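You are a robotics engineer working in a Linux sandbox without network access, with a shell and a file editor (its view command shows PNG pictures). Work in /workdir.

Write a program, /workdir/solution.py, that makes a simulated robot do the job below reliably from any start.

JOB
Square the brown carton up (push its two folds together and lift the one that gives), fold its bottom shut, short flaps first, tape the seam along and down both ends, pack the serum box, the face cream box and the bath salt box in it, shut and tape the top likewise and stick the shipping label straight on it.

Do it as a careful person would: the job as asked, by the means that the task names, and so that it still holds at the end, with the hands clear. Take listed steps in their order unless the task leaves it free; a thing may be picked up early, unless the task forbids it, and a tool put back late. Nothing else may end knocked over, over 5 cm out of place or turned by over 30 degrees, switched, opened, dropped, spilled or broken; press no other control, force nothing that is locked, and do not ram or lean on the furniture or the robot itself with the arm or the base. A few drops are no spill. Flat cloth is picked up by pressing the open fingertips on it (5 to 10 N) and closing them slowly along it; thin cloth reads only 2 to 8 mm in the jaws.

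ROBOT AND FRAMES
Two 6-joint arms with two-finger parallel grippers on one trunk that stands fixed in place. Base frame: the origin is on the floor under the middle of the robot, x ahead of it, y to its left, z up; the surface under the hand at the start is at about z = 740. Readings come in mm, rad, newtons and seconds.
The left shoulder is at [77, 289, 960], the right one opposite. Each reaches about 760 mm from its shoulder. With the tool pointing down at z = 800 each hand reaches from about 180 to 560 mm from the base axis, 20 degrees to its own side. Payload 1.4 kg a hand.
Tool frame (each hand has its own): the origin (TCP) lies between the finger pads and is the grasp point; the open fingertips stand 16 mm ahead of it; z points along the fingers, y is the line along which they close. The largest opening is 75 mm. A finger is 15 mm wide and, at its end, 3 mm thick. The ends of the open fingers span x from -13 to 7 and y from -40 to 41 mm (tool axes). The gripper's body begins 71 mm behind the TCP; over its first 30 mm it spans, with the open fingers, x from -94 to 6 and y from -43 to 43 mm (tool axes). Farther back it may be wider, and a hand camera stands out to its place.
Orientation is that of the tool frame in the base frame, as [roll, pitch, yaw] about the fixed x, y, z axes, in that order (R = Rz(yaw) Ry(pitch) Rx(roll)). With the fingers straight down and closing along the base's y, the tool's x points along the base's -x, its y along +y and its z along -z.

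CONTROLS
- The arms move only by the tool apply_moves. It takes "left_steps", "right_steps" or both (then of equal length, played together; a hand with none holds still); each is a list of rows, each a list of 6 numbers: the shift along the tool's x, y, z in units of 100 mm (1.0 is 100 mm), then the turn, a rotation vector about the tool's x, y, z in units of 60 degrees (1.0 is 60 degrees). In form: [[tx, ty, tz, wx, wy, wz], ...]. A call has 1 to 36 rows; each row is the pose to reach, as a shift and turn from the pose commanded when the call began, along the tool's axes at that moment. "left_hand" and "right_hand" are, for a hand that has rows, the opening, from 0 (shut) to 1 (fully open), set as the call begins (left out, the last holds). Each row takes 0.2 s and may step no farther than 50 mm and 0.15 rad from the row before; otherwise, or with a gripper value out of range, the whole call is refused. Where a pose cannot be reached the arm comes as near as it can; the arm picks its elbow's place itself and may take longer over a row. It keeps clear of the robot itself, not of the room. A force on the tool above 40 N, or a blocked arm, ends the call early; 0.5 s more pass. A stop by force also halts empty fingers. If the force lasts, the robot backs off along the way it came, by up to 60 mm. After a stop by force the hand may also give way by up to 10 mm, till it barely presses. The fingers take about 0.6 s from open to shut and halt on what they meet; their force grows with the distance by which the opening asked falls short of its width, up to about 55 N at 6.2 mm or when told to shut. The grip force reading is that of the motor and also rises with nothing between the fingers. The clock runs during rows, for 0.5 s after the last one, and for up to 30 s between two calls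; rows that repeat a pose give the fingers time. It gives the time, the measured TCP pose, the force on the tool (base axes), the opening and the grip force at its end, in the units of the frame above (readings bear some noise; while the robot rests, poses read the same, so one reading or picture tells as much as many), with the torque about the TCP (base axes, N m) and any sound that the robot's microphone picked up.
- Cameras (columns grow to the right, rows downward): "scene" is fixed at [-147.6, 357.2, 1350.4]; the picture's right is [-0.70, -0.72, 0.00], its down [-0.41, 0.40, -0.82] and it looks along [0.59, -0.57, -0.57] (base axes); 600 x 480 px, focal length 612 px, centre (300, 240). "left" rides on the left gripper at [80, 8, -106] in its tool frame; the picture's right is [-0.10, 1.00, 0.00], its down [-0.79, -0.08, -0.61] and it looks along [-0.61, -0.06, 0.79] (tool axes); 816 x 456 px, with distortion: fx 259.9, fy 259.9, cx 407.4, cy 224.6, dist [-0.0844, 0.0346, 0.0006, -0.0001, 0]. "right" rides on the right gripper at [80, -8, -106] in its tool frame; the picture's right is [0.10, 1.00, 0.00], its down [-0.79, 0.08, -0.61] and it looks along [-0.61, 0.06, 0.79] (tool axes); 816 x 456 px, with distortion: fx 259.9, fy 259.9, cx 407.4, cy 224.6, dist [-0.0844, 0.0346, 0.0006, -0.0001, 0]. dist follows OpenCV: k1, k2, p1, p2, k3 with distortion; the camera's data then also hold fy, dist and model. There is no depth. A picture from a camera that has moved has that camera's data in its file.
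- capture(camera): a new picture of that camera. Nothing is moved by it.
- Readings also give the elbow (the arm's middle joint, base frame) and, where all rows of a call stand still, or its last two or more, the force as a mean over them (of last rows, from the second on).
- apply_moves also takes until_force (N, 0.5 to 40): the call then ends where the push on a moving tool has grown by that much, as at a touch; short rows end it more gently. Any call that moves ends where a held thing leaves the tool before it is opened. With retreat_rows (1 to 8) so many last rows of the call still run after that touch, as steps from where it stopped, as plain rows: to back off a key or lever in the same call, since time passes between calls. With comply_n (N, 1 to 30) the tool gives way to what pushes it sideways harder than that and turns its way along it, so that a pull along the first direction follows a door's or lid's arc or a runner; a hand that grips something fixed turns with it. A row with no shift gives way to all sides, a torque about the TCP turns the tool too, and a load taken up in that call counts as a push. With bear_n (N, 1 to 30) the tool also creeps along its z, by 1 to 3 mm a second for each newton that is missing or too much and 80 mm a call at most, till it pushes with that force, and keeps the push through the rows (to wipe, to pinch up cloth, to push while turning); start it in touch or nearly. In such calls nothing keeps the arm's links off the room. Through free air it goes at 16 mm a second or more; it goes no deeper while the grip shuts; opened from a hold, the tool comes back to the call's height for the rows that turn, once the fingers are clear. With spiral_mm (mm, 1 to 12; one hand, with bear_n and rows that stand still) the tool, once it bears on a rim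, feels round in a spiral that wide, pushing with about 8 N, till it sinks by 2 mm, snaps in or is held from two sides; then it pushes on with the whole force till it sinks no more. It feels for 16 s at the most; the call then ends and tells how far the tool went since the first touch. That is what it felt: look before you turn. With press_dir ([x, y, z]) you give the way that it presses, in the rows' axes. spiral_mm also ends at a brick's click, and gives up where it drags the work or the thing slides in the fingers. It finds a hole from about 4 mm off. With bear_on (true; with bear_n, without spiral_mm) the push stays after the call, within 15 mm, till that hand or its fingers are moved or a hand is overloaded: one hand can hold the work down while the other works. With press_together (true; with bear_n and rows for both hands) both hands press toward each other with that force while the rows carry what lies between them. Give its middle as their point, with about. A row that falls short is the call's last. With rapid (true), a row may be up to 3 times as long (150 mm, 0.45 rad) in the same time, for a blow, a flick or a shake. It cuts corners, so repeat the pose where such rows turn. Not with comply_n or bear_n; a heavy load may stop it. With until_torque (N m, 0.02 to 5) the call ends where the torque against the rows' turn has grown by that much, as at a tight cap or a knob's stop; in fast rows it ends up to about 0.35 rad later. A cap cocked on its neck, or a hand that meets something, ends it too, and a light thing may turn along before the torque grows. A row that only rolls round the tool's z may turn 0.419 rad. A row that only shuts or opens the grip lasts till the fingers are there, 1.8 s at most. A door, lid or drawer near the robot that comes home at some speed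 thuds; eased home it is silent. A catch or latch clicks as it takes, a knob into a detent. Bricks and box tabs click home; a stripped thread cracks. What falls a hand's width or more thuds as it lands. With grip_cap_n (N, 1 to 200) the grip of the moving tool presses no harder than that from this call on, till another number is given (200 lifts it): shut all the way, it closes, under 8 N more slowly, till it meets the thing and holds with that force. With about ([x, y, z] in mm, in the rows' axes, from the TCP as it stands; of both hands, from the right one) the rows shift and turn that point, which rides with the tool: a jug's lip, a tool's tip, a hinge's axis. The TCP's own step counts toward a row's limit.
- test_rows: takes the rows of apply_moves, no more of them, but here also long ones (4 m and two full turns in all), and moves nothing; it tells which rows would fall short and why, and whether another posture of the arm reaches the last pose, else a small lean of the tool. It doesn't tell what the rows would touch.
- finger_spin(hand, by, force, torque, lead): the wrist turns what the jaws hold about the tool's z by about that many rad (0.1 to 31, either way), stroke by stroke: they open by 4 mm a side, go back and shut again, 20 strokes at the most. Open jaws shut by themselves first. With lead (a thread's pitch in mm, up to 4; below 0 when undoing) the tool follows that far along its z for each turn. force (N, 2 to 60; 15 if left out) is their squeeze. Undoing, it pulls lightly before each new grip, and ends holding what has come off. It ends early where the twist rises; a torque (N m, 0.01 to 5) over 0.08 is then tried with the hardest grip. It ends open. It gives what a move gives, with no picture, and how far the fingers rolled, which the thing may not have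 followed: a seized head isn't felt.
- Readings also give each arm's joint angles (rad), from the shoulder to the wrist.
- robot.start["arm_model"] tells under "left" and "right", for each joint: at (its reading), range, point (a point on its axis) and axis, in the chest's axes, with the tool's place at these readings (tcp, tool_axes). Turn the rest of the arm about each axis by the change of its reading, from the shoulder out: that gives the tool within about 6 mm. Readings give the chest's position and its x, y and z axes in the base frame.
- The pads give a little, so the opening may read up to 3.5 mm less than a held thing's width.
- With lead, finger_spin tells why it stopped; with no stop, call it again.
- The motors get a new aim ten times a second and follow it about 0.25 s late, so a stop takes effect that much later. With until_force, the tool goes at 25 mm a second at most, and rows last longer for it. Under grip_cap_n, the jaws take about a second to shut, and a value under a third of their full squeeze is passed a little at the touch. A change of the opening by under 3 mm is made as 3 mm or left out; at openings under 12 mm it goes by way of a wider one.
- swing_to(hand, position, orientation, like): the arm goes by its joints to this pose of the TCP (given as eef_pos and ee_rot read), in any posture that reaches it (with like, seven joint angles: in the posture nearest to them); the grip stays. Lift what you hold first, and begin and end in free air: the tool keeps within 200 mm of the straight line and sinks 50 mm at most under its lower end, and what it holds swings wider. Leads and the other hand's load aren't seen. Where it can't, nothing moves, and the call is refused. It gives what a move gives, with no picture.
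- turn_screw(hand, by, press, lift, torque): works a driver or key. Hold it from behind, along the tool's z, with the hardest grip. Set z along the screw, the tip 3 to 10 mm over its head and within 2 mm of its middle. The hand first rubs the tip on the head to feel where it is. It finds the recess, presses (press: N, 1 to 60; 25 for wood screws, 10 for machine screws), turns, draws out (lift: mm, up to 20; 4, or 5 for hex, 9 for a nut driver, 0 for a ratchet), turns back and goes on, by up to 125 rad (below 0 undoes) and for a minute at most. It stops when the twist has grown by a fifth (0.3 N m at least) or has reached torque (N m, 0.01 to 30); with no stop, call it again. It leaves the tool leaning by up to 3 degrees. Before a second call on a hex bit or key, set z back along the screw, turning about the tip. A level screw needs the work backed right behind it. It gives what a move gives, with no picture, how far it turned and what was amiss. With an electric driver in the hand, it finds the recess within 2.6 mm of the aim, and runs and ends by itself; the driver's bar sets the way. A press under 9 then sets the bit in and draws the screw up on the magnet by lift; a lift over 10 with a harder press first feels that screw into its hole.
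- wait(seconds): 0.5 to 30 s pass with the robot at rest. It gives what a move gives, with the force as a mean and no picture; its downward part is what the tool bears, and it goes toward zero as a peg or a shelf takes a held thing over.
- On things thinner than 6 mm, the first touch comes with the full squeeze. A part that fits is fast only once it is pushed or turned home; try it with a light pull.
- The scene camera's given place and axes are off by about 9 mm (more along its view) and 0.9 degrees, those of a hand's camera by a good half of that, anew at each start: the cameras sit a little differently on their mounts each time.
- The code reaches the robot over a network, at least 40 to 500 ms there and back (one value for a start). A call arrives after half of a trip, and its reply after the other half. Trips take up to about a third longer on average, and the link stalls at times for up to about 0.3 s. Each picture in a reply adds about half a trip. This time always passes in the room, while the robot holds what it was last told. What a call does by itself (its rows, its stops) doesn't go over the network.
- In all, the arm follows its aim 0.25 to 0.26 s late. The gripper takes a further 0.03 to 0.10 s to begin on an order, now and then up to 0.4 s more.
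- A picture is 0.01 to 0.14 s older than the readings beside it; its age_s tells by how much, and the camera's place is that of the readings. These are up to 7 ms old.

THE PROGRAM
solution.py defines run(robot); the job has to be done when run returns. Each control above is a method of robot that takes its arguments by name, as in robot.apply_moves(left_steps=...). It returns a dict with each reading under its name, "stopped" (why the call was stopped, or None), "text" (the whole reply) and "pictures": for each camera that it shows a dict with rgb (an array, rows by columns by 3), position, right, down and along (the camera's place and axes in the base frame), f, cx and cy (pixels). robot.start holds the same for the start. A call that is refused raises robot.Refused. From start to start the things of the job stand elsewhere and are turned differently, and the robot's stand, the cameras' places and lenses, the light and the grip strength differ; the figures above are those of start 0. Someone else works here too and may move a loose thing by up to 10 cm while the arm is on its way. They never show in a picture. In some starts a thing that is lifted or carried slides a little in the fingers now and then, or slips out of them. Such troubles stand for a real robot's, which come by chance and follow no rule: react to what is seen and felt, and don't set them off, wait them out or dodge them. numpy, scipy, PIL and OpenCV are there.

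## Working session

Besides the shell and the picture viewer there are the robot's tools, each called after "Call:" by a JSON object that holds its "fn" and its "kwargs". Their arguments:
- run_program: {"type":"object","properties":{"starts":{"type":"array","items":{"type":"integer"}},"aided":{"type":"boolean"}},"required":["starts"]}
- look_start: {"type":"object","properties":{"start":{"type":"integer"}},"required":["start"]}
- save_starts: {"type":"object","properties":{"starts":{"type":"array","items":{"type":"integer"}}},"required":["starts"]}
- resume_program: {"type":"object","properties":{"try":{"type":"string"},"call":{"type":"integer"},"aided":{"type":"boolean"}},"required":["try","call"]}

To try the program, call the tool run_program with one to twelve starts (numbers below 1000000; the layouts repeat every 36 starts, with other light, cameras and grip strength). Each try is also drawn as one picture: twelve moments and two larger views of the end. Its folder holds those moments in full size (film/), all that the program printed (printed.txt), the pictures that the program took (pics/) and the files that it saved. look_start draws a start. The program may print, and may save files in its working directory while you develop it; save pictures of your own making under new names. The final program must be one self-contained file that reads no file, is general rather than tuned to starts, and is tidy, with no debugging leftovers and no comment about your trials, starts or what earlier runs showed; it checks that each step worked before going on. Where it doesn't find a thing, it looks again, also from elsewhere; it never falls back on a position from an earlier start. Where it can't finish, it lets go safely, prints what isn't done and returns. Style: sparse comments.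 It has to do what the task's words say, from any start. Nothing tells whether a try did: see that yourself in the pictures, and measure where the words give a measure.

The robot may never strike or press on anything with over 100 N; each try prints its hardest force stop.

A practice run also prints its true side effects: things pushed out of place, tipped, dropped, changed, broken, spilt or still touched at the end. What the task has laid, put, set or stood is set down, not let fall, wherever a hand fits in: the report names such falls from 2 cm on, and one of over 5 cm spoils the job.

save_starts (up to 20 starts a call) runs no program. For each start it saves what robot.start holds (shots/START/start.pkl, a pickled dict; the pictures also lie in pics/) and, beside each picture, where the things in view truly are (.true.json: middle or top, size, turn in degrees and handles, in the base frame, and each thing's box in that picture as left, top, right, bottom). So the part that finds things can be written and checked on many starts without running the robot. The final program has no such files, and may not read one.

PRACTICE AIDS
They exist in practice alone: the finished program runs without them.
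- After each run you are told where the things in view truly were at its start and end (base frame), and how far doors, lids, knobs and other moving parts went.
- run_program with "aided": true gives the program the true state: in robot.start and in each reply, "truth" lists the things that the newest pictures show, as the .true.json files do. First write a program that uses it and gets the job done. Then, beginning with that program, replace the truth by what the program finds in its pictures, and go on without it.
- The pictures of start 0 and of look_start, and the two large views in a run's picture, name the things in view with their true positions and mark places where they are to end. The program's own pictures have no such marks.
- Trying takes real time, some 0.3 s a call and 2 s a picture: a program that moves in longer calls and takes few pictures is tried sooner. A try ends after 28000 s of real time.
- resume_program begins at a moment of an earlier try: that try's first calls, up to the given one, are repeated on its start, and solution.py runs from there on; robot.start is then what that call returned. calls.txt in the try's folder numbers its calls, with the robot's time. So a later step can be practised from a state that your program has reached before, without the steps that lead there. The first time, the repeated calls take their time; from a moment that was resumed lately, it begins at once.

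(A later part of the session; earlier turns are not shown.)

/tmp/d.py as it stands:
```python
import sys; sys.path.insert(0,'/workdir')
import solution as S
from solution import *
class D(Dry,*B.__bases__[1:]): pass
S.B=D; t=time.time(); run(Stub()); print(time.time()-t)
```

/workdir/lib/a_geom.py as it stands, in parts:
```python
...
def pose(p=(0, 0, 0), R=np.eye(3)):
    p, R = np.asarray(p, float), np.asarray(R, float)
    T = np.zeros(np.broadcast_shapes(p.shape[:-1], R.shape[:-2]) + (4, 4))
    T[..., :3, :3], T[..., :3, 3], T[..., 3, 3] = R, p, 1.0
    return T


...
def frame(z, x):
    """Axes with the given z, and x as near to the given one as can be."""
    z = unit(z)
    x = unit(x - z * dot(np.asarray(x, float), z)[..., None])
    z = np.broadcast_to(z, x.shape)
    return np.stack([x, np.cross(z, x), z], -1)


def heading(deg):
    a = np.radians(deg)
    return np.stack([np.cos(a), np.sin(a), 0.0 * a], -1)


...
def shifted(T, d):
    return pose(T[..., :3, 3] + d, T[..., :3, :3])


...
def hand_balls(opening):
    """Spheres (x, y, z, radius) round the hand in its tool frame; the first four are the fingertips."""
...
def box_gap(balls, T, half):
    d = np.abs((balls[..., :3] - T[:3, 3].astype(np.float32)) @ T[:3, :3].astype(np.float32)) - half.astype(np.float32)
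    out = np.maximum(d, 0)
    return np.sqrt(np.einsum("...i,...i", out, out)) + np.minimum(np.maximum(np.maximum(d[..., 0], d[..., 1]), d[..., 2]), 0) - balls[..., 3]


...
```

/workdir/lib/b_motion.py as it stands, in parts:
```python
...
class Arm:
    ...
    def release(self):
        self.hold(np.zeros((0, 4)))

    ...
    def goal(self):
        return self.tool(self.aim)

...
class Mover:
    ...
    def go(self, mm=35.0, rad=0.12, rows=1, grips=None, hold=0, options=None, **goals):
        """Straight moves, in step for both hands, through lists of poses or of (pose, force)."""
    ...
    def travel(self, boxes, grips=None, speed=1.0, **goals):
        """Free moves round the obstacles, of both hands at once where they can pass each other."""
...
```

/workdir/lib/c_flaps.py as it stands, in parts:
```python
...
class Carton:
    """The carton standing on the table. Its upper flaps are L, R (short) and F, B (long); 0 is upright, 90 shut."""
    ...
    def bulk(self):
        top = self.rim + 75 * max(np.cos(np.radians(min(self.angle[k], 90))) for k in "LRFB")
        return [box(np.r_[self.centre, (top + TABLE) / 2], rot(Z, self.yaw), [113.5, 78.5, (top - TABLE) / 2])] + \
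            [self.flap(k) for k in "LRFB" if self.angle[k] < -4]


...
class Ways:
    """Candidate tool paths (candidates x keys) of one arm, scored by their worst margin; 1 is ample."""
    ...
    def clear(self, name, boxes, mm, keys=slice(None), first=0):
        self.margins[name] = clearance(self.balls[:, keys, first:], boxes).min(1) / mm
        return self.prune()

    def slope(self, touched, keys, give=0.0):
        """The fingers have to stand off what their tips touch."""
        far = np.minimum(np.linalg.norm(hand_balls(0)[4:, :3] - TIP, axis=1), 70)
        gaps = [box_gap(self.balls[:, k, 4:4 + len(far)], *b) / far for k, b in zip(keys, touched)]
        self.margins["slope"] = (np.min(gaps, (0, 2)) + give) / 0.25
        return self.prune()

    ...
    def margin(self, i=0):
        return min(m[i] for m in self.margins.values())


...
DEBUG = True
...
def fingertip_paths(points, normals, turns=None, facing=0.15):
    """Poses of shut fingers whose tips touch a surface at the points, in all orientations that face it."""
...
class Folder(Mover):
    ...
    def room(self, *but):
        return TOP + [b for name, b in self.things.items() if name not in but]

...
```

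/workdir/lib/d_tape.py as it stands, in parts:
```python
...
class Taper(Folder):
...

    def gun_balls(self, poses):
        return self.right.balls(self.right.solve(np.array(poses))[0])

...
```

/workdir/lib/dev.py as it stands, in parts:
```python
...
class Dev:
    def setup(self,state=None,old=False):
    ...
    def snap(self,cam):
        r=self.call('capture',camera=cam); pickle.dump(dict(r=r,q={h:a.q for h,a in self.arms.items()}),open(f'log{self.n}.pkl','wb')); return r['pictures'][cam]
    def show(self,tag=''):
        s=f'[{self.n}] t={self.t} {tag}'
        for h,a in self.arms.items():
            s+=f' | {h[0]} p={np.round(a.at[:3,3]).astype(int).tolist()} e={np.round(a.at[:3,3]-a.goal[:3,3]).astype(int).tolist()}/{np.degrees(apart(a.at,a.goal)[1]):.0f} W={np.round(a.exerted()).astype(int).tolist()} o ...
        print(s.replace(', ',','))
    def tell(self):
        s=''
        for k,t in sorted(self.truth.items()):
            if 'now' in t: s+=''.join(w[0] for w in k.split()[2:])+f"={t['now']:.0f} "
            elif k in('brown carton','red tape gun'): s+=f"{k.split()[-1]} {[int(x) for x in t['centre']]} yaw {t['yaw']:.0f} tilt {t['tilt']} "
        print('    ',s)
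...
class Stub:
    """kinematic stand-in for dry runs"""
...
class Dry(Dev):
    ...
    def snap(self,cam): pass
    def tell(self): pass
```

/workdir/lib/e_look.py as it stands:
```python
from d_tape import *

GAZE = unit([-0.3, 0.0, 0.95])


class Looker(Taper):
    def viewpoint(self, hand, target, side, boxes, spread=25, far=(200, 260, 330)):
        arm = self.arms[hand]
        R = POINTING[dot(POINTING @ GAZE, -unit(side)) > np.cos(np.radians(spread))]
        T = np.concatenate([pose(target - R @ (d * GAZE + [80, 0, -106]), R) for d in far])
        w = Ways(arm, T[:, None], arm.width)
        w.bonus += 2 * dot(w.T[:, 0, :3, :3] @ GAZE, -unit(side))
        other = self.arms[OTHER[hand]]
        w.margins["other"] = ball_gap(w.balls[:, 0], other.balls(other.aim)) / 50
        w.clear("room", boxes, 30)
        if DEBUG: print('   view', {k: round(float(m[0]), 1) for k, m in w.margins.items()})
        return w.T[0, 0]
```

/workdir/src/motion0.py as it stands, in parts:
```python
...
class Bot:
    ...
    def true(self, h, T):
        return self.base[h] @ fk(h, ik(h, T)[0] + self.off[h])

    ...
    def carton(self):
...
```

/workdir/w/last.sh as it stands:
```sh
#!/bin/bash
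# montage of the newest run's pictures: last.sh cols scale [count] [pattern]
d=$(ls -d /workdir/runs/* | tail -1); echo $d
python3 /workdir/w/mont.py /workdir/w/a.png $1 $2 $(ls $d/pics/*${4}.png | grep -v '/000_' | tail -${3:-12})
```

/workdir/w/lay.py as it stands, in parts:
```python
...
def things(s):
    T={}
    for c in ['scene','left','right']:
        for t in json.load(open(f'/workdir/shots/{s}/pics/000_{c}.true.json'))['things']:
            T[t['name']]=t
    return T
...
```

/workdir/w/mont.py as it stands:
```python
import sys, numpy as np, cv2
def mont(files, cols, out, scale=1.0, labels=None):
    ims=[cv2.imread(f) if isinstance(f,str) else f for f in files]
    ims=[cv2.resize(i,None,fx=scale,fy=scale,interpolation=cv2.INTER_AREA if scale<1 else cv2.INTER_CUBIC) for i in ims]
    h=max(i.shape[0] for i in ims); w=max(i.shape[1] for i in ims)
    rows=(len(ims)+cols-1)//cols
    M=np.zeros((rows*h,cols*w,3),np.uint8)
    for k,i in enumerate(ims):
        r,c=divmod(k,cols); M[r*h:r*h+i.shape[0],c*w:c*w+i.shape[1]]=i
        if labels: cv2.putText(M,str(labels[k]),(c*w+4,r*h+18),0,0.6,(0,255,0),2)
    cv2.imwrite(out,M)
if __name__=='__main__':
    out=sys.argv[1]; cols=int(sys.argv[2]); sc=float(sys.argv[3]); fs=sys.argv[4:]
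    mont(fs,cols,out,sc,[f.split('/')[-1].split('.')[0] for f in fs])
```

View /workdir/w/a.png

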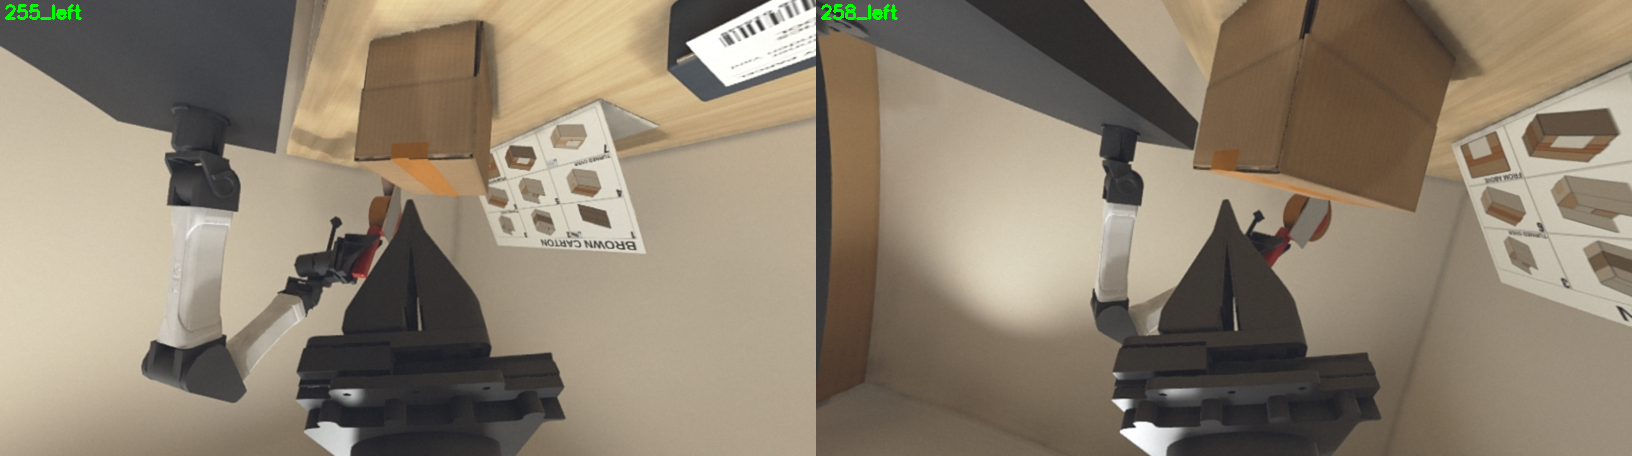

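```bash
cd /workdir
cat w/lay.py; cat w/place1.py; python3 - <<'E'
import json,glob
for s in range(36):
    T={}
    for f in glob.glob(f'/workdir/shots/{s}/pics/*.true.json'):
        d=json.load(open(f))
        for t in (d if isinstance(d,list) else d.get('things',d)): T[t['name']]=t
    o=f'{s:2d} '
    import numpy as np
    for k,n in (('brown carton','C'),('red tape gun','G'),('label feeder','F'),('bath salt box','s'),('serum box','e'),('face cream box','c'),('carton leaflet','L')):
        if k in T:
            t=T[k]; c=np.array(t['centre'][:2])
            if n=='C': c=c+75*np.array([np.cos(np.radians(t['yaw'])),np.sin(np.radians(t['yaw']))])
            o+=f"{n}({c[0]:.0f},{c[1]:.0f}|{t['yaw']:.0f}) "
    print(o, [k for k in T if not any(w in k for w in('carton','gun','label','box'))][:3])
E
```

```text
import json,numpy as np,cv2,sys
sys.path.insert(0,'/workdir/src')
from base import *
def things(s):
    T={}
    for c in ['scene','left','right']:
        for t in json.load(open(f'/workdir/shots/{s}/pics/000_{c}.true.json'))['things']:
            T[t['name']]=t
    return T
def flat(T):
    if 'brown carton' in T:
        t=T['brown carton']; return np.array(t['centre'][:2]),t['yaw']
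    if 'brown carton back wall' in T:
        t=T['brown carton back wall']; a=np.array(t['axis']); v=-a; yaw=np.degrees(np.arctan2(v[1],v[0]))-90
        return np.array(t['centre'][:2])-150*heading(yaw)[:2],yaw
    return None,None
if __name__=='__main__':
    tiles=[];names={}
    k=0.19
    for s in range(36):
        T=things(s)
        im=np.full((int(750*k),int(1400*k),3),255,np.uint8)
        def px(P): P=np.asarray(P,float); return np.stack([(600-P[...,1])*k,(850-P[...,0])*k],-1).astype(np.int32)
        def rect(c,yaw,a0,a1,b0,b1,col,th=1):
            u=heading(yaw)[:2];v=heading(yaw+90)[:2]
            P=px([c+a*u+b*v for a,b in((a0,b0),(a1,b0),(a1,b1),(a0,b1))])
            cv2.fillPoly(im,[P],col) if th<0 else cv2.polylines(im,[P],True,col,th)
        for y in range(-600,601,300): cv2.line(im,tuple(px([100,y])),tuple(px([850,y])),(225,225,225) if y else (150,150,150))
        for x in range(200,801,200): cv2.line(im,tuple(px([x,-800])),tuple(px([x,600])),(225,225,225))
        c,yaw=flat(T)
        if c is not None:
            rect(c,yaw,-110,260,-126,126,(90,140,190),-1); rect(c,yaw,-110,110,-126,-50,(50,90,140),-1)
        for n,t in T.items():
            names[n]=names.get(n,0)+1
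            if 'carton' in n and 'leaflet' not in n or 'size' not in t or 'centre' not in t: continue
            col={'serum box':(160,160,0),'face cream box':(200,100,255),'bath salt box':(0,200,230),'red tape gun':(0,0,255),'label feeder':(0,0,0),'shipping label':(0,160,0)}.get(n,(130,130,130))
            a,b=t['size'][:2]; rect(np.array(t['centre'][:2]),t['yaw'],-a/2,a/2,-b/2,b/2,col,-1 if 'box' in n else 1)
        cv2.putText(im,str(s),(2,14),0,0.5,(0,0,0)); cv2.rectangle(im,(0,0),im.shape[1::-1],(0,0,0)); tiles.append(im)
    cv2.imwrite('/workdir/w/a.png',np.vstack([np.hstack(tiles[i:i+6]) for i in range(0,36,6)]))
    print({n:v for n,v in names.items() if 'flap' not in n})
import sys; sys.path.insert(0,'/workdir/lib')
from d_tape import *
L,Rr=Arm('left'),Arm('right'); L.aim=Rr.aim=np.array([.4,.3,1.5,1.2,1.57,0]); Rr.width=24
def setgrasp(g):
    D=inv(g); Rr.hold(np.c_[put(D,GUN_BALLS[:,:3]),GUN_BALLS[:,3]])
def test(c,g,far,spots=(-75,-40,0)):
    P=lambda u,up,beta: gun_at(c.point(u,0,up),-c.u,beta)@g
    start=np.array([P(150,-55,85),P(125,-55,85),P(115,15,85),P(20,15,85)])
    run=np.array([P(20,15,75),P(-40,15,(75+far[0])/2),P(-110,15,far[0]),P(-125,-55,far[0]),P(-125,-55,far[1]),P(-160,-55,far[1])])
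    q,m=Rr.solve(run); m0=Rr.solve(start)[1].min(); gun=Rr.balls(q)
    tr=clearance(gun[:,:-3],TRUNK).min()
    if min(m0,m.min())<0.15 or tr<15: return None
    T=np.concatenate([fingertip_paths(c.point(u,56,3)[None],Z[None],facing=0.5) for u in spots])
    ql,ml=L.solve(T[:,0]); k=np.where(ml>0.25)[0][::3]
    if not len(k): return None
    B=L.balls(ql[k],0); far_=np.minimum(np.linalg.norm(hand_balls(0)[4:,:3]-TIP,axis=1),70)
    ok=(box_gap(B[:,4:4+len(far_)],*c.flap('B',90))/far_).min(1)>0.2
    if not ok.any(): return None
    B=B[ok]; k=k[ok]
    gap=np.min([ball_gap(B[:,::2],gg[None]) for gg in gun],0)
    return gap.max(),m0,m.min(),tr
if __name__=='__main__':
  for rim in (916,847):
   for far in ((30,60),):
    g=gun_grasp(1); setgrasp(g)
    for yaw in (-90,-75,-60,-45,-30,-15):
        print('rim',rim,far,'yaw',yaw)
        for x in (340,400,460,520):
            row=[]
            for y in (-240,-180,-120,-60,0,60):
                r=test(Carton([x,y],yaw,rim),g,far); row.append('      .     ' if r is None else f'{r[0]:4.0f}/{r[1]:.1f}/{r[2]:.1f}')
            if any('/' in s for s in row): print('  x',x,' '.join(row))
 0 F(606,49|-98) s(458,38|-47) e(303,140|93) c(441,138|-84)  ['pink pyjama shorts']
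 1 C(466,-232|-113) G(493,-529|16) s(500,99|76) e(397,130|49) c(464,243|-100)  []
 2 C(474,-356|-90) s(430,-63|-22) e(347,15|-178) c(414,85|-91)  ['face oil bottle']
 3 C(523,-315|-5) s(490,12|-32) e(369,27|62) c(437,141|-103)  []
 4 C(407,-392|-90) s(383,-69|-45) e(255,-20|-150) c(351,81|-93)  ['face oil bottle']
 5 C(389,-193|-110) G(426,-466|-7) F(627,202|-75) s(451,185|-36) e(307,283|91) c(404,290|-84)  []
 6 C(448,-358|-68) G(435,-605|-14) s(391,-33|-39) e(251,-30|-71) c(363,91|-85)  ['face oil bottle']
 7 C(555,-317|-71) s(492,28|101) e(405,57|-108) c(517,180|-109)  []
 8 C(488,-166|-115) s(501,121|26) e(376,185|93) c(472,286|-77)  []
 9 F(639,141|-56) s(449,166|58) e(347,237|-84) c(484,285|-66)  []
10 C(443,-271|-98) G(482,-570|8) s(443,27|-52) e(345,73|-90) c(453,184|-115)  []
11 C(435,-407|-116) s(380,-77|102) e(324,59|73) c(434,89|-93)  ['face oil bottle', 'wrapped face soap']
12 C(513,-248|-116) s(557,131|22) e(423,122|-105) c(492,244|-87)  []
13 C(436,-263|-98) s(440,18|40) e(320,27|180) c(386,127|-80)  []
14 C(541,-378|-84) G(496,-655|19) F(652,-22|-111) s(448,-61|97) e(350,-42|-73) c(473,95|-79)  []
15 C(539,-336|-117) s(538,-18|-118) e(420,46|167) c(557,139|-95)  []
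16 C(548,-283|-106) s(482,1|-113) e(422,135|107) c(530,133|-96)  []
17 C(496,-301|-59) s(507,77|80) e(391,189|104) c(471,187|-85)  []
18 C(519,-144|-69) F(666,144|-73) s(464,124|49) e(344,216|-114) c(461,242|-82)  []
19 C(404,-220|-75) G(435,-466|4) s(360,64|33) e(257,189|96) c(382,232|-85)  []
20 C(438,-297|-109) s(475,-19|-138) e(363,21|68) c(456,87|-86)  []
21 C(535,-268|-85) s(497,49|-63) e(367,139|-28) c(512,186|-84)  []
22 C(513,-204|-54) s(469,122|-96) e(394,191|-93) c(477,242|-99)  []
23 C(376,-317|-57) s(406,-37|45) e(238,44|-89) c(399,90|-87)  ['face oil bottle', 'wrapped face soap']
24 C(385,-235|-90) F(525,110|-90) s(361,86|-147) e(263,178|-81) c(370,185|-90)  []
25 C(436,-335|-73) s(369,-71|-120) e(268,76|-173) c(393,80|-90)  ['face oil bottle', 'wrapped face soap']
26 C(462,-312|-115) s(448,-8|-114) e(356,18|-82) c(460,133|-89)  []
27 C(469,-181|-90) F(580,173|-85) s(455,95|104) e(328,179|-54) c(437,242|-108)  []
28 C(369,-144|-105) F(548,163|-94) s(397,119|-161) e(269,183|70) c(407,244|-90)  []
29 C(407,-308|-103) G(375,-595|2) s(397,18|-70) e(252,80|-102) c(345,141|-85)  ['face oil bottle']
30 C(393,-81|-91) s(412,183|152) e(321,291|89) c(415,295|-89)  []
31 C(485,-285|-90) s(494,-34|78) e(363,26|-145) c(470,135|-90)  []
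32 F(675,160|-90) s(552,143|-25) e(446,137|-79) c(520,235|-90)  []
33 C(508,-300|-91) s(499,-6|-122) e(397,84|-86) c(478,129|-97)  []
34 C(494,-328|-77) F(585,11|-107) s(443,-23|-94) e(320,11|-139) c(454,130|-91)  ['face oil bottle']
35 C(453,-297|-82) s(495,-33|-95) e(348,77|-55) c(470,135|-90)  []
```

```bash
cd /workdir; cat > w/flip1.py <<'E'
import sys; sys.path.insert(0,'/workdir/lib')
from e_look import *
A={h:Arm(h) for h in HANDS}
for a in A.values(): a.aim=np.array([.4,.3,1.5,1.2,1.57,0])
CORN=np.array([[x,y,z] for x in(-113.5,113.5) for y in(-78.5,78.5) for z in(-54,126)])
def cpose(c,yaw,roll,lift=0):
    u=heading(yaw); v=heading(yaw+90); R=rot(u,-roll)@np.column_stack([u,-Z,v])
    return pose(np.r_[c,TABLE+lift-(CORN@R.T)[:,2].min()],R)
def grips(h,y,z,opening=60):
    n=-SIDE[h]*X
    g=np.array(list(itertools.product(range(0,360,12),(-75,-62,-50,-38,-25,25,38,50))),float)
    e,a=np.radians(g.T)
    w=np.outer(np.cos(e),-Z)+np.outer(np.sin(e),Y)
    R=frame(-np.outer(np.cos(a),n)-np.sin(np.abs(a))[:,None]*w,-np.sign(a)[:,None]*n+0.0*w+np.sign(a)[:,None]*0+(-np.sign(a)*0)[:,None]*w) 
    tips=hand_balls(opening)[:4,:3]@np.swapaxes(R,-1,-2)
    k=(tips@n).min(1)
    T=pose(113.5*n+y*Y+z*Z-tips.mean(1)-(k-tips.mean(1)@n)[:,None]*n,R)
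    B=hand_balls(opening); P=B[None,:,:3]@np.swapaxes(R,-1,-2)+T[:,None,:3,3]
    gap=box_gap(np.concatenate([P,np.broadcast_to(B[:,3:],P.shape[:-1]+(1,))],-1),pose([0,0,36]),np.array([113.5,78.5,90]))
    far=np.minimum(np.linalg.norm(B[4:,:3]-B[:4,:3].mean(0)*[1,0,1]-np.sign(B[4:,1:2])*Y*opening/2,axis=1),70)
    s=(gap[:,4:]/far).min(1)
    return T[s>0.1],g[s>0.1],s[s>0.1]
def test(c0,y0,c1,y1,r0,r1,spots):
    path=np.array([cpose(np.array(c0)+s*(np.array(c1)-np.array(c0)),y0+s*(y1-y0),r0+s*(r1-r0),8) for s in np.linspace(0,1,5)])
    out=[]
    for y,z in spots:
        o=[]
        for h in HANDS:
            G,g,s=grips(h,y,z)
            w=Ways(A[h],path[None]@G[:,None],60); w.bonus*=0; w.margins['slope']=s[w.index]/0.2; w.clear('t',[box([600,0,730],np.eye(3),[450,1200,50])],25)
            o.append((round(float(w.margin()),1),g[w.index[0]].tolist(),{k:round(float(m[0]),1) for k,m in w.margins.items()}))
        out.append((min(o[0][0],o[1][0]),(y,z),o))
    return max(out,key=lambda x:x[0])
if __name__=='__main__':
    for c0 in ((400,-180),(460,-180),(460,-260)):
        for y1 in (-45,-70,-90):
            for c1 in (c0,(c0[0]+50,c0[1])):
                print(c0,c1,y1,test(c0,-45,c1,y1,90,180,[(35,-10),(10,5)]))
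E
python3 w/flip1.py
```

```text
(400, -180) (400, -180) -45 (-3.6, (35, -10), [(1.1, [36.0, -25.0], {'reach': 1.4, 'trunk': 1.1, 'slope': 2.4, 't': 1.9}), (-3.6, [96.0, -50.0], {'reach': -3.6, 'trunk': 8.0, 'slope': 0.5, 't': 1.0})])
(400, -180) (450, -180) -45 (-5.1, (35, -10), [(1.1, [36.0, -25.0], {'reach': 1.9, 'trunk': 1.1, 'slope': 2.4, 't': 1.9}), (-5.1, [120.0, -38.0], {'reach': -5.1, 'trunk': 8.0, 'slope': 0.6, 't': -2.1})])
(400, -180) (400, -180) -70 (-1.7, (10, 5), [(1.0, [36.0, -38.0], {'reach': 1.8, 'trunk': 1.2, 'slope': 1.0, 't': 1.1}), (-1.7, [72.0, 50.0], {'reach': -1.7, 'trunk': 8.0, 'slope': 3.0, 't': 1.1})])
(400, -180) (450, -180) -70 (-3.1, (35, -10), [(1.1, [36.0, -25.0], {'reach': 1.9, 'trunk': 1.1, 'slope': 2.4, 't': 1.9}), (-3.1, [84.0, -50.0], {'reach': -3.1, 'trunk': 8.0, 'slope': 0.5, 't': 2.2})])
(400, -180) (400, -180) -90 (-0.8, (10, 5), [(0.9, [48.0, -38.0], {'reach': 1.8, 'trunk': 0.9, 'slope': 1.1, 't': 1.3}), (-0.8, [60.0, 50.0], {'reach': -0.8, 'trunk': 8.0, 'slope': 3.0, 't': 0.7})])
(400, -180) (450, -180) -90 (-1.0, (10, 5), [(0.9, [36.0, -25.0], {'reach': 0.9, 'trunk': 0.9, 'slope': 1.9, 't': 0.9}), (-1.0, [60.0, 50.0], {'reach': -1.0, 'trunk': 8.0, 'slope': 3.0, 't': 0.7})])
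(460, -180) (460, -180) -45 (-6.3, (35, -10), [(1.9, [36.0, -25.0], {'reach': 2.0, 'trunk': 2.3, 'slope': 2.4, 't': 1.9}), (-6.3, [120.0, -38.0], {'reach': -6.3, 'trunk': 8.0, 'slope': 0.6, 't': -1.7})])
(460, -180) (510, -180) -45 (-11.7, (35, -10), [(1.9, [36.0, -25.0], {'reach': 2.5, 'trunk': 2.3, 'slope': 2.4, 't': 1.9}), (-11.7, [144.0, 50.0], {'reach': -11.7, 'trunk': 8.0, 'slope': 2.4, 't': -2.6})])
(460, -180) (460, -180) -70 (-3.4, (35, -10), [(1.9, [36.0, -25.0], {'reach': 1.9, 'trunk': 2.3, 'slope': 2.4, 't': 1.9}), (-3.4, [84.0, -50.0], {'reach': -3.4, 'trunk': 8.0, 'slope': 0.5, 't': 2.2})])
(460, -180) (510, -180) -70 (-4.4, (35, -10), [(1.6, [48.0, -38.0], {'reach': 2.1, 'trunk': 2.2, 'slope': 1.6, 't': 2.3}), (-4.4, [96.0, -50.0], {'reach': -4.4, 'trunk': 8.0, 'slope': 0.5, 't': 0.9})])
(460, -180) (460, -180) -90 (-3.1, (35, -10), [(1.2, [48.0, -25.0], {'reach': 1.2, 'trunk': 1.4, 'slope': 2.4, 't': 1.8}), (-3.1, [60.0, -50.0], {'reach': -3.1, 'trunk': 8.0, 'slope': 0.8, 't': 2.3})])
(460, -180) (510, -180) -90 (-3.7, (10, 5), [(0.6, [60.0, -25.0], {'reach': 1.4, 'trunk': 0.6, 'slope': 1.9, 't': 0.7}), (-3.7, [72.0, -38.0], {'reach': -3.7, 'trunk': 8.0, 'slope': 1.0, 't': 1.6})])
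(460, -260) (460, -260) -45 (-8.4, (35, -10), [(1.9, [36.0, -25.0], {'reach': 2.5, 'trunk': 2.3, 'slope': 2.4, 't': 1.9}), (-8.4, [96.0, -50.0], {'reach': -8.4, 'trunk': 8.0, 'slope': 0.5, 't': 1.2})])
(460, -260) (510, -260) -45 (-14.1, (35, -10), [(1.9, [36.0, -25.0], {'reach': 2.9, 'trunk': 2.3, 'slope': 2.4, 't': 1.9}), (-14.1, [96.0, -50.0], {'reach': -14.1, 'trunk': 8.0, 'slope': 0.5, 't': 1.2})])
(460, -260) (460, -260) -70 (-4.4, (35, -10), [(1.9, [36.0, -25.0], {'reach': 2.4, 'trunk': 2.3, 'slope': 2.4, 't': 1.9}), (-4.4, [84.0, -50.0], {'reach': -4.4, 'trunk': 8.0, 'slope': 0.5, 't': 2.2})])
(460, -260) (510, -260) -70 (-5.6, (35, -10), [(1.9, [36.0, -25.0], {'reach': 2.2, 'trunk': 2.3, 'slope': 2.4, 't': 1.9}), (-5.6, [96.0, -50.0], {'reach': -5.6, 'trunk': 8.0, 'slope': 0.5, 't': 1.2})])
(460, -260) (460, -260) -90 (-3.7, (35, -10), [(0.6, [60.0, -25.0], {'reach': 1.9, 'trunk': 0.6, 'slope': 2.3, 't': 1.7}), (-3.7, [72.0, -50.0], {'reach': -3.7, 'trunk': 8.0, 'slope': 0.5, 't': 2.7})])
(460, -260) (510, -260) -90 (-4.4, (35, -10), [(-0.3, [72.0, -25.0], {'reach': -0.3, 'trunk': -0.2, 'slope': 2.3, 't': 1.6}), (-4.4, [84.0, -50.0], {'reach': -4.4, 'trunk': 8.0, 'slope': 0.5, 't': 2.2})])
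```

```bash
cd /workdir; cat > lib/f_turn.py <<'E'
from e_look import *

CORNERS = np.array([[x, y, z] for x in (-113.5, 113.5) for y in (-78.5, 78.5) for z in (-54, 126)])


def rolled(yaw, roll):
    """The carton's axes; at a roll of 90 it stands bottom up, at 270 upright."""
    return rot(heading(yaw), -roll) @ np.column_stack([heading(yaw), -Z, heading(yaw + 90)])


class Turner(Looker):
    def turn_ways(self, carton, middle, yaw, goal):
        pivot = np.array([0.0, 48.0, 6.0])
        keys = [(90, -60, 0), (108, -60, 0.3), (128, -10, 1), (150, 58, 1), (165, 62, 0.3), (180, 50, 0), (180, -55, 0),
                (195, -30, 0.7), (212, 15, 1.2), (232, 62, 0.7), (250, 70, 0.3), (270, 60, 0)]
        places = [(carton.centre + (rolled(carton.yaw, 90) @ pivot)[:2], carton.yaw, 90, 0)]
        places += [(middle + s * heading(yaw + 90)[:2], yaw, roll, push) for roll, s, push in keys]
        places += [(goal.centre + (rolled(goal.yaw, 270) @ pivot)[:2], goal.yaw, 270, 0)]
        P = np.array([np.r_[p, TABLE - ((CORNERS - pivot) @ rolled(y, roll).T)[:, 2].min()] for p, y, roll, _ in places])
        yaws, rolls, push = np.array([p[1:] for p in places], float).T
        ways = {}
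        for h in HANDS:
            n = -SIDE[h] * heading(yaws)
            turns = np.array([rot(Z, k * (yaws - yaw)) for k in (1, 0.6)])
            w = Ways(self.arms[h], fingertip_paths(P + 113.5 * n, n, turns, 0.2))
            walls = [box(p, rot(Z, y), [113.5, 150, 130]) for p, y in zip(P, yaws)]
            ways[h] = w.slope(walls, range(len(P))).clear("room", self.room(), 20)
        return ways, yaws, rolls, push
E
cat > w/flip2.py <<'E'
import sys; sys.path.insert(0,'/workdir/lib')
from dev import *
from f_turn import *
class D(Dry,Turner): pass
b=D(Stub())
for c0,y0 in (((400,-180),-45),((460,-180),-45),((460,-260),-45),((430,-180),-55)):
  for mid,yaw in (((430,-180),-45),((430,-180),-70),((430,-180),-90),((460,-240),-80)):
    w,*_=b.turn_ways(Carton(c0,y0,916),np.array(mid,float),yaw,Carton(c0,y0,847))
    print(c0,y0,mid,yaw,[({k:round(float(m[0]),1) for k,m in x.margins.items()},x.T[0,1,:3,2].round(1).tolist()) for x in w.values()])
E
python3 w/flip2.py | tr -d "' "
```

```text
(400,-180)-45(430,-180)-45[({reach:2.1,trunk:2.2,slope:1.4,room:2.8},[0.1,-0.7,-0.7]),({reach:0.7,trunk:8.0,slope:0.7,room:2.7},[0.2,0.8,-0.5])]
(400,-180)-45(430,-180)-70[({reach:1.5,trunk:2.1,slope:1.7,room:2.8},[-0.1,-0.9,-0.5]),({reach:1.0,trunk:7.1,slope:0.9,room:1.5},[0.3,0.7,-0.7])]
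(400,-180)-45(430,-180)-90[({reach:1.5,trunk:1.8,slope:1.1,room:2.8},[-0.1,-0.9,-0.5]),({reach:0.9,trunk:5.5,slope:0.9,room:2.6},[0.2,0.6,-0.8])]
(400,-180)-45(460,-240)-80[({reach:1.9,trunk:1.9,slope:1.6,room:2.8},[-0.1,-0.9,-0.5]),({reach:1.1,trunk:6.8,slope:0.9,room:2.8},[0.3,0.7,-0.7])]
(460,-180)-45(430,-180)-45[({reach:2.1,trunk:3.0,slope:1.4,room:2.8},[0.1,-0.7,-0.7]),({reach:0.7,trunk:8.0,slope:0.7,room:2.7},[0.2,0.8,-0.5])]
(460,-180)-45(430,-180)-70[({reach:2.4,trunk:3.0,slope:1.6,room:2.8},[0.2,-0.9,-0.5]),({reach:0.9,trunk:6.1,slope:0.8,room:2.4},[0.4,0.8,-0.5])]
(460,-180)-45(430,-180)-90[({reach:2.2,trunk:1.4,slope:2.0,room:2.9},[0.4,-0.8,-0.5]),({reach:0.7,trunk:2.3,slope:0.8,room:2.3},[0.7,0.5,-0.5])]
(460,-180)-45(460,-240)-80[({reach:1.9,trunk:4.1,slope:1.6,room:2.8},[-0.1,-0.9,-0.5]),({reach:0.9,trunk:7.8,slope:0.7,room:1.5},[0.3,0.7,-0.7])]
(460,-260)-45(430,-180)-45[({reach:2.7,trunk:2.5,slope:2.0,room:2.8},[0.2,-0.9,-0.5]),({reach:1.1,trunk:8.0,slope:0.2,room:2.7},[0.2,0.6,-0.8])]
(460,-260)-45(430,-180)-70[({reach:2.4,trunk:3.0,slope:1.6,room:2.8},[0.2,-0.9,-0.5]),({reach:0.3,trunk:6.1,slope:0.2,room:2.7},[0.4,0.5,-0.8])]
(460,-260)-45(430,-180)-90[({reach:2.1,trunk:1.9,slope:1.5,room:2.9},[0.2,-0.9,-0.5]),({reach:0.5,trunk:3.7,slope:-0.1,room:1.5},[0.5,0.6,-0.7])]
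(460,-260)-45(460,-240)-80[({reach:1.9,trunk:3.5,slope:1.6,room:2.8},[-0.1,-0.9,-0.5]),({reach:1.1,trunk:7.3,slope:0.1,room:2.7},[0.4,0.5,-0.8])]
(430,-180)-55(430,-180)-45[({reach:1.9,trunk:2.1,slope:1.6,room:2.8},[0.3,-0.7,-0.7]),({reach:0.7,trunk:7.9,slope:0.7,room:2.7},[0.2,0.8,-0.5])]
(430,-180)-55(430,-180)-70[({reach:2.4,trunk:3.0,slope:1.6,room:2.8},[0.2,-0.9,-0.5]),({reach:1.2,trunk:6.1,slope:1.4,room:2.4},[0.4,0.8,-0.5])]
(430,-180)-55(430,-180)-90[({reach:2.0,trunk:1.9,slope:1.7,room:2.9},[0.1,-0.7,-0.7]),({reach:1.2,trunk:2.9,slope:1.3,room:2.8},[0.5,0.6,-0.7])]
(430,-180)-55(460,-240)-80[({reach:1.9,trunk:3.5,slope:1.6,room:2.8},[-0.1,-0.9,-0.5]),({reach:1.8,trunk:5.5,slope:1.3,room:2.8},[0.6,0.7,-0.5])]
```

```bash
cd /workdir; python3 - <<'E'
s=open('lib/f_turn.py').read()
s=s.replace('''            walls = [box(p, rot(Z, y), [113.5, 150, 130]) for p, y in zip(P, yaws)]
''','''            walls = [box(p + rolled(y, r) @ ([0, 0, 36] - pivot), rolled(y, r), [113.5, 90, 100]) for p, y, r in zip(P, yaws, rolls)]
''')
s+='''
    def turn_over(self, carton, middle, yaw, goal, squeeze=5.0):
        ways, yaws, rolls, push = self.turn_ways(carton, middle, yaw, goal)
        paths = {h: w.T[0] for h, w in ways.items()}
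        if DEBUG: print('   turn', [{k: round(float(m[0]), 1) for k, m in w.margins.items()} for w in ways.values()])
        out = {h: -SIDE[h] * heading(yaws) for h in HANDS}
        self.travel(self.room() + carton.bulk(), dict.fromkeys(HANDS, 0), **{h: shifted(T[0], 30 * out[h][0]) for h, T in paths.items()})
        self.go(mm=12, **{h: shifted(T[0], 3 * out[h][0]) for h, T in paths.items()})
        keys = {h: [(T, -squeeze * n - p * Z) for T, n, p in zip(paths[h], out[h], push)] for h in HANDS}
        self.go(rows=4, hold=1, **{h: k[0] for h, k in keys.items()}); self.show('pinch')
        for part in (slice(1, 3), slice(3, 5), slice(5, 7), slice(7, 10), slice(10, 13), slice(13, 14)):
            self.go(mm=16, **{h: k[part] for h, k in keys.items()}); self.show(f'roll {rolls[part][-1]}'); self.snap('scene'); self.tell()
        self.go(rows=3, **{h: [T[-1], shifted(T[-1], 30 * out[h][-1])] for h, T in paths.items()})
'''
open('lib/f_turn.py','w').write(s)
s=open('lib/d_tape.py').read()
s=s.replace('''    def gun_balls(self''','''    def put_gun(self, gun, boxes):
        T = gun @ self.grasp
        self.travel(boxes, right=shifted(T, 70 * Z))
        self.go(mm=14, hold=1, right=[shifted(T, 12 * Z), (T, -2 * Z)])
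        self.right.release()
        self.go(rows=2, right=T)
        self.go(grips=dict(right=62), hold=2)
        self.go(right=shifted(T, -75 * T[:3, 2]))

    def gun_balls(self''')
open('lib/d_tape.py','w').write(s)
E
cat > solution.py <<'E'
import sys; sys.path.insert(0,'/workdir/lib')
from dev import *
from f_turn import *
class B(Dev,Turner): pass
def run(robot):
    b=B(robot).setup('059_start19/state194')
    c=Carton((393,-180),-40,916); c.angle.update(R=91,L=93,F=90,B=90)
    b.put_gun(pose([402,-561,740],rot(Z,45)),b.room()+c.bulk())
    b.things['gun']=box([402,-561,770],rot(Z,45),[155,65,30])
    b.turn_over(c,np.array([430,-190.]),-70,Carton((440,-180),-55,847))
    b.snap('scene'); b.tell()
E
ls runs/059_start19/*.pkl; python3 /tmp/d.py 2>&1 | cut -c1-200
```

```text
runs/059_start19/log192.pkl
runs/059_start19/log194.pkl
runs/059_start19/state188.pkl
runs/059_start19/state189.pkl
runs/059_start19/state190.pkl
runs/059_start19/state191.pkl
runs/059_start19/state192.pkl
runs/059_start19/state193.pkl
runs/059_start19/state194.pkl
   turn [{'reach': 1.8, 'trunk': 1.6, 'slope': 1.7, 'room': 2.8}, {'reach': 1.3, 'trunk': 5.6, 'slope': 0.9, 'room': 1.7}]
[202] t=21.6 pinch | l p=[269,-129,869] e=[0,0,0]/0 W=[4,-3,0] o=0.0 | r p=[452,-306,868] e=[0,0,0]/0 W=[-4,3,0] o=21.7
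[203] t=24.1 roll 108.0 | l p=[335,-89,902] e=[0,0,0]/0 W=[2,-5,0] o=0.0 | r p=[409,-333,902] e=[0,0,0]/0 W=[-2,5,0] o=21.7
[204] t=26.8 roll 150.0 | l p=[446,-49,918] e=[0,0,0]/0 W=[2,-5,-1] o=0.0 | r p=[519,-293,918] e=[0,0,0]/0 W=[-2,5,-1] o=21.7
[205] t=28.5 roll 180.0 | l p=[438,-52,875] e=[0,0,0]/0 W=[2,-5,0] o=0.0 | r p=[512,-296,875] e=[0,0,0]/0 W=[-2,5,0] o=21.7
[206] t=31.8 roll 212.0 | l p=[405,-64,888] e=[0,0,0]/0 W=[2,-5,-1] o=0.0 | r p=[479,-308,888] e=[0,0,0]/0 W=[-2,5,-1] o=21.7
[207] t=34.5 roll 270.0 | l p=[447,-48,809] e=[0,0,0]/0 W=[2,-5,0] o=0.0 | r p=[521,-292,808] e=[0,0,0]/0 W=[-2,5,0] o=21.7
[208] t=36.0 roll 270.0 | l p=[411,-45,809] e=[0,0,0]/0 W=[3,-4,0] o=0.0 | r p=[544,-262,808] e=[0,0,0]/0 W=[-3,4,0] o=21.7
1.4253106117248535
```

Call:
{"fn": "resume_program", "kwargs": {"try": "059_start19", "call": 194, "aided": true}}

```text
start 19: the program ran to its end; ended at 416 s after 22 calls; force stops 0; side effects: none; picture: runs/060_start19/film.png
truly, at the start (base frame, mm): brown carton middle [385.0, -148.0, 742.0], turned -75.0 degrees; serum box middle [257.0, 189.0, 759.0], turned 96.0 degrees; brown carton inside top [342.0, -159.0, 818.0], turned -75.0 degrees; face cream box middle [382.0, 232.0, 760.0], turned -85.0 degrees; bath salt box middle [360.0, 64.0, 756.0], turned 33.0 degrees; shipping label middle [539.0, 130.0, 815.0], turned -88.0 degrees; brown carton left bottom flap middle [294.0, -136.0, 748.0], turned to 0.0 degrees (shut 90.0, open 0.0); brown carton front bottom flap middle [299.0, -171.0, 742.0], turned to 0.0 degrees (shut 90.0, open 0.0); brown carton left wall middle [375.0, -114.0, 748.0], turned to 2.0 degrees (shut 90.0, open 0.0); brown carton left top flap middle [457.0, -91.0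, 748.0], turned to 0.0 degrees (shut 90.0, open 0.0); brown carton back bottom flap middle [339.0, -316.0, 751.0], turned to 0.0 degrees (shut 90.0, open 0.0); brown carton front top flap middle [470.0, -124.0, 742.0], turned to 0.0 degrees (shut 90.0, open 0.0); brown carton back wall middle [424.0, -292.0, 751.0], turned to 178.0 degrees (shut 90.0, open 0.0); brown carton right bottom flap middle [352.0, -348.0, 744.0], turned to -0.0 degrees (shut 90.0, open 0.0); brown carton back top flap middle [510.0, -269.0, 751.0], turned to 0.0 degrees (shut 90.0, open 0.0); red tape gun middle [435.0, -466.0, 769.0], turned 4.0 degrees
truly, at the end (base frame, mm): brown carton middle [488.0, -145.0, 895.0], turned -57.0 degrees; serum box middle [257.0, 189.0, 759.0], turned 96.0 degrees; brown carton inside top [526.0, -121.0, 819.0], turned -57.0 degrees; face cream box middle [382.0, 232.0, 760.0], turned -85.0 degrees; bath salt box middle [360.0, 64.0, 756.0], turned 33.0 degrees; shipping label middle [539.0, 130.0, 815.0], turned -88.0 degrees; brown carton right wall middle [551.0, -241.0, 818.0], turned to 87.5 degrees (shut 90.0, open 0.0); brown carton left wall middle [429.0, -54.0, 818.0], turned to 87.5 degrees (shut 90.0, open 0.0); brown carton right top flap middle [480.0, -288.0, 819.0], turned to -0.0 degrees (shut 90.0, open 0.0); brown carton left top flap middle [358.0, -101.0, 818.0], turned to 1.2 degrees (shut 90.0, open 0.0); brown carton left bottom flap middle [488.0, -61.0, 820.0], turned to 91.8 degrees (shut 90.0, open 0.0); brown carton back wall middle [492.0, -150.0, 742.0], turned to 92.5 degrees (shut 90.0, open 0.0); brown carton back bottom flap middle [534.0, -123.0, 780.0], turned to 90.3 degrees (shut 90.0, open 0.0); brown carton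 front bottom flap middle [531.0, -117.0, 857.0], turned to 90.3 degrees (shut 90.0, open 0.0); brown carton back top flap middle [417.0, -199.0, 743.0], turned to 1.3 degrees (shut 90.0, open 0.0); brown carton front top flap middle [414.0, -193.0, 895.0], turned to 0.6 degrees (shut 90.0, open 0.0)
truly, parts that move: brown carton left bottom flap turns from 90 (shut) to 0 (open) degrees: 0 at the start, 0 to 93.4 on the way, 91.8 at the end; brown carton front bottom flap turns from 90 (shut) to 0 (open) degrees: 0 at the start, 0 to 90.4 on the way, 90.3 at the end; brown carton left wall turns from 90 (shut) to 0 (open) degrees: 2 at the start, 2 to 87.5 on the way, 87.5 at the end; brown carton left top flap turns from 90 (shut) to 0 (open) degrees: 0 at the start, 0 to 1.2 on the way, 1.2 at the end; brown carton back bottom flap turns from 90 (shut) to 0 (open) degrees: 0 at the start, 0 to 90.3 on the way, 90.3 at the end; brown carton front top flap turns from 90 (shut) to 0 (open) degrees: 0 at the start, 0 to 2 on the way, 0.6 at the end; brown carton back wall turns from 90 (shut) to 0 (open) degrees: 178 at the start, 92.5 to 178 on the way, 92.5 at the end; brown carton right bottom flap turns from 90 (shut) to 0 (open) degrees: -0 at the start, -0 to 90.9 on the way, 90.8 at the end
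   turn [{'reach': 1.8, 'trunk': 1.6, 'slope': 1.7, 'room': 2.8}, {'reach': 1.3, 'trunk': 5.6, 'slope': 0.9, 'room': 1.7}]
[202] t=396.0 pinch | l p=[272,-130,873] e=[3,0,4]/1 W=[4,-4,-1] o=0.0 | r p=[448,-304,868] e=[-4,3,-1]/1 W=[-3,2,0] o=0.0
[203] t=398.5 roll 108.0 | l p=[336,-91,906] e=[1,-2,4]/1 W=[2,-5,-1] o=0.0 | r p=[405,-331,900] e=[-3,2,-1]/2 W=[-1,4,0] o=0.0
     carton [346, -220, 906] yaw -69 tilt 107 bbf=90 btf=-1 bw=92 fbf=90 ftf=1 lbf=93 ltf=1 lw=88 rtf=-0 rw=88 gun [403, -560, 769] yaw 45 tilt 0 
[205] t=401.6 roll 150.0 | l p=[444,-50,915] e=[-2,-1,-4]/0 W=[1,-3,0] o=0.0 | r p=[517,-289,919] e=[-2,4,1]/1 W=[-2,4,-1] o=0.0
     carton [470, -172, 936] yaw -68 tilt 146 bbf=90 btf=3 bw=92 fbf=90 ftf=1 lbf=93 ltf=1 lw=88 rtf=-0 rw=88 
[207] t=403.8 roll 180.0 | l p=[437,-54,878] e=[-1,-2,3]/1 W=[2,-5,0] o=0.0 | r p=[510,-293,877] e=[-2,3,2]/1 W=[-1,4,0] o=0.0
     carton [479, -170, 898] yaw -70 tilt 178 bbf=90 btf=1 bw=92 fbf=90 ftf=1 lbf=92 ltf=1 lw=88 rtf=-0 rw=88 
[209] t=407.5 roll 212.0 | l p=[402,-65,882] e=[-3,-1,-6]/1 W=[1,-2,1] o=0.0 | r p=[474,-304,883] e=[-5,4,-5]/1 W=[-2,3,0] o=0.0
     carton [446, -181, 906] yaw -71 tilt 178 bbf=90 btf=1 bw=92 fbf=90 ftf=1 lbf=92 ltf=1 lw=88 rtf=-0 rw=88 
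[211] t=410.7 roll 270.0 | l p=[446,-52,814] e=[-1,-4,5]/1 W=[1,-4,0] o=0.0 | r p=[525,-289,826] e=[3,4,17]/3 W=[-2,5,-4] o=0.0
     carton [495, -163, 895] yaw -70 tilt 180 bbf=90 btf=1 bw=92 fbf=90 ftf=1 lbf=92 ltf=1 lw=88 rtf=-0 rw=88 
[213] t=412.7 roll 270.0 | l p=[417,-46,813] e=[6,-1,4]/2 W=[2,-3,0] o=0.0 | r p=[544,-259,817] e=[0,3,8]/2 W=[-3,4,-2] o=0.0
     carton [489, -145, 895] yaw -57 tilt 180 bbf=90 btf=1 bw=93 fbf=90 ftf=1 lbf=92 ltf=1 lw=88 rtf=-0 rw=88 
     carton [488, -145, 895] yaw -57 tilt 180 bbf=90 btf=1 bw=92 fbf=90 ftf=1 lbf=92 ltf=1 lw=88 rtf=-0
```

```bash
cd /workdir; bash w/last.sh 4 0.7 7
```

```text
/workdir/runs/060_start19
```

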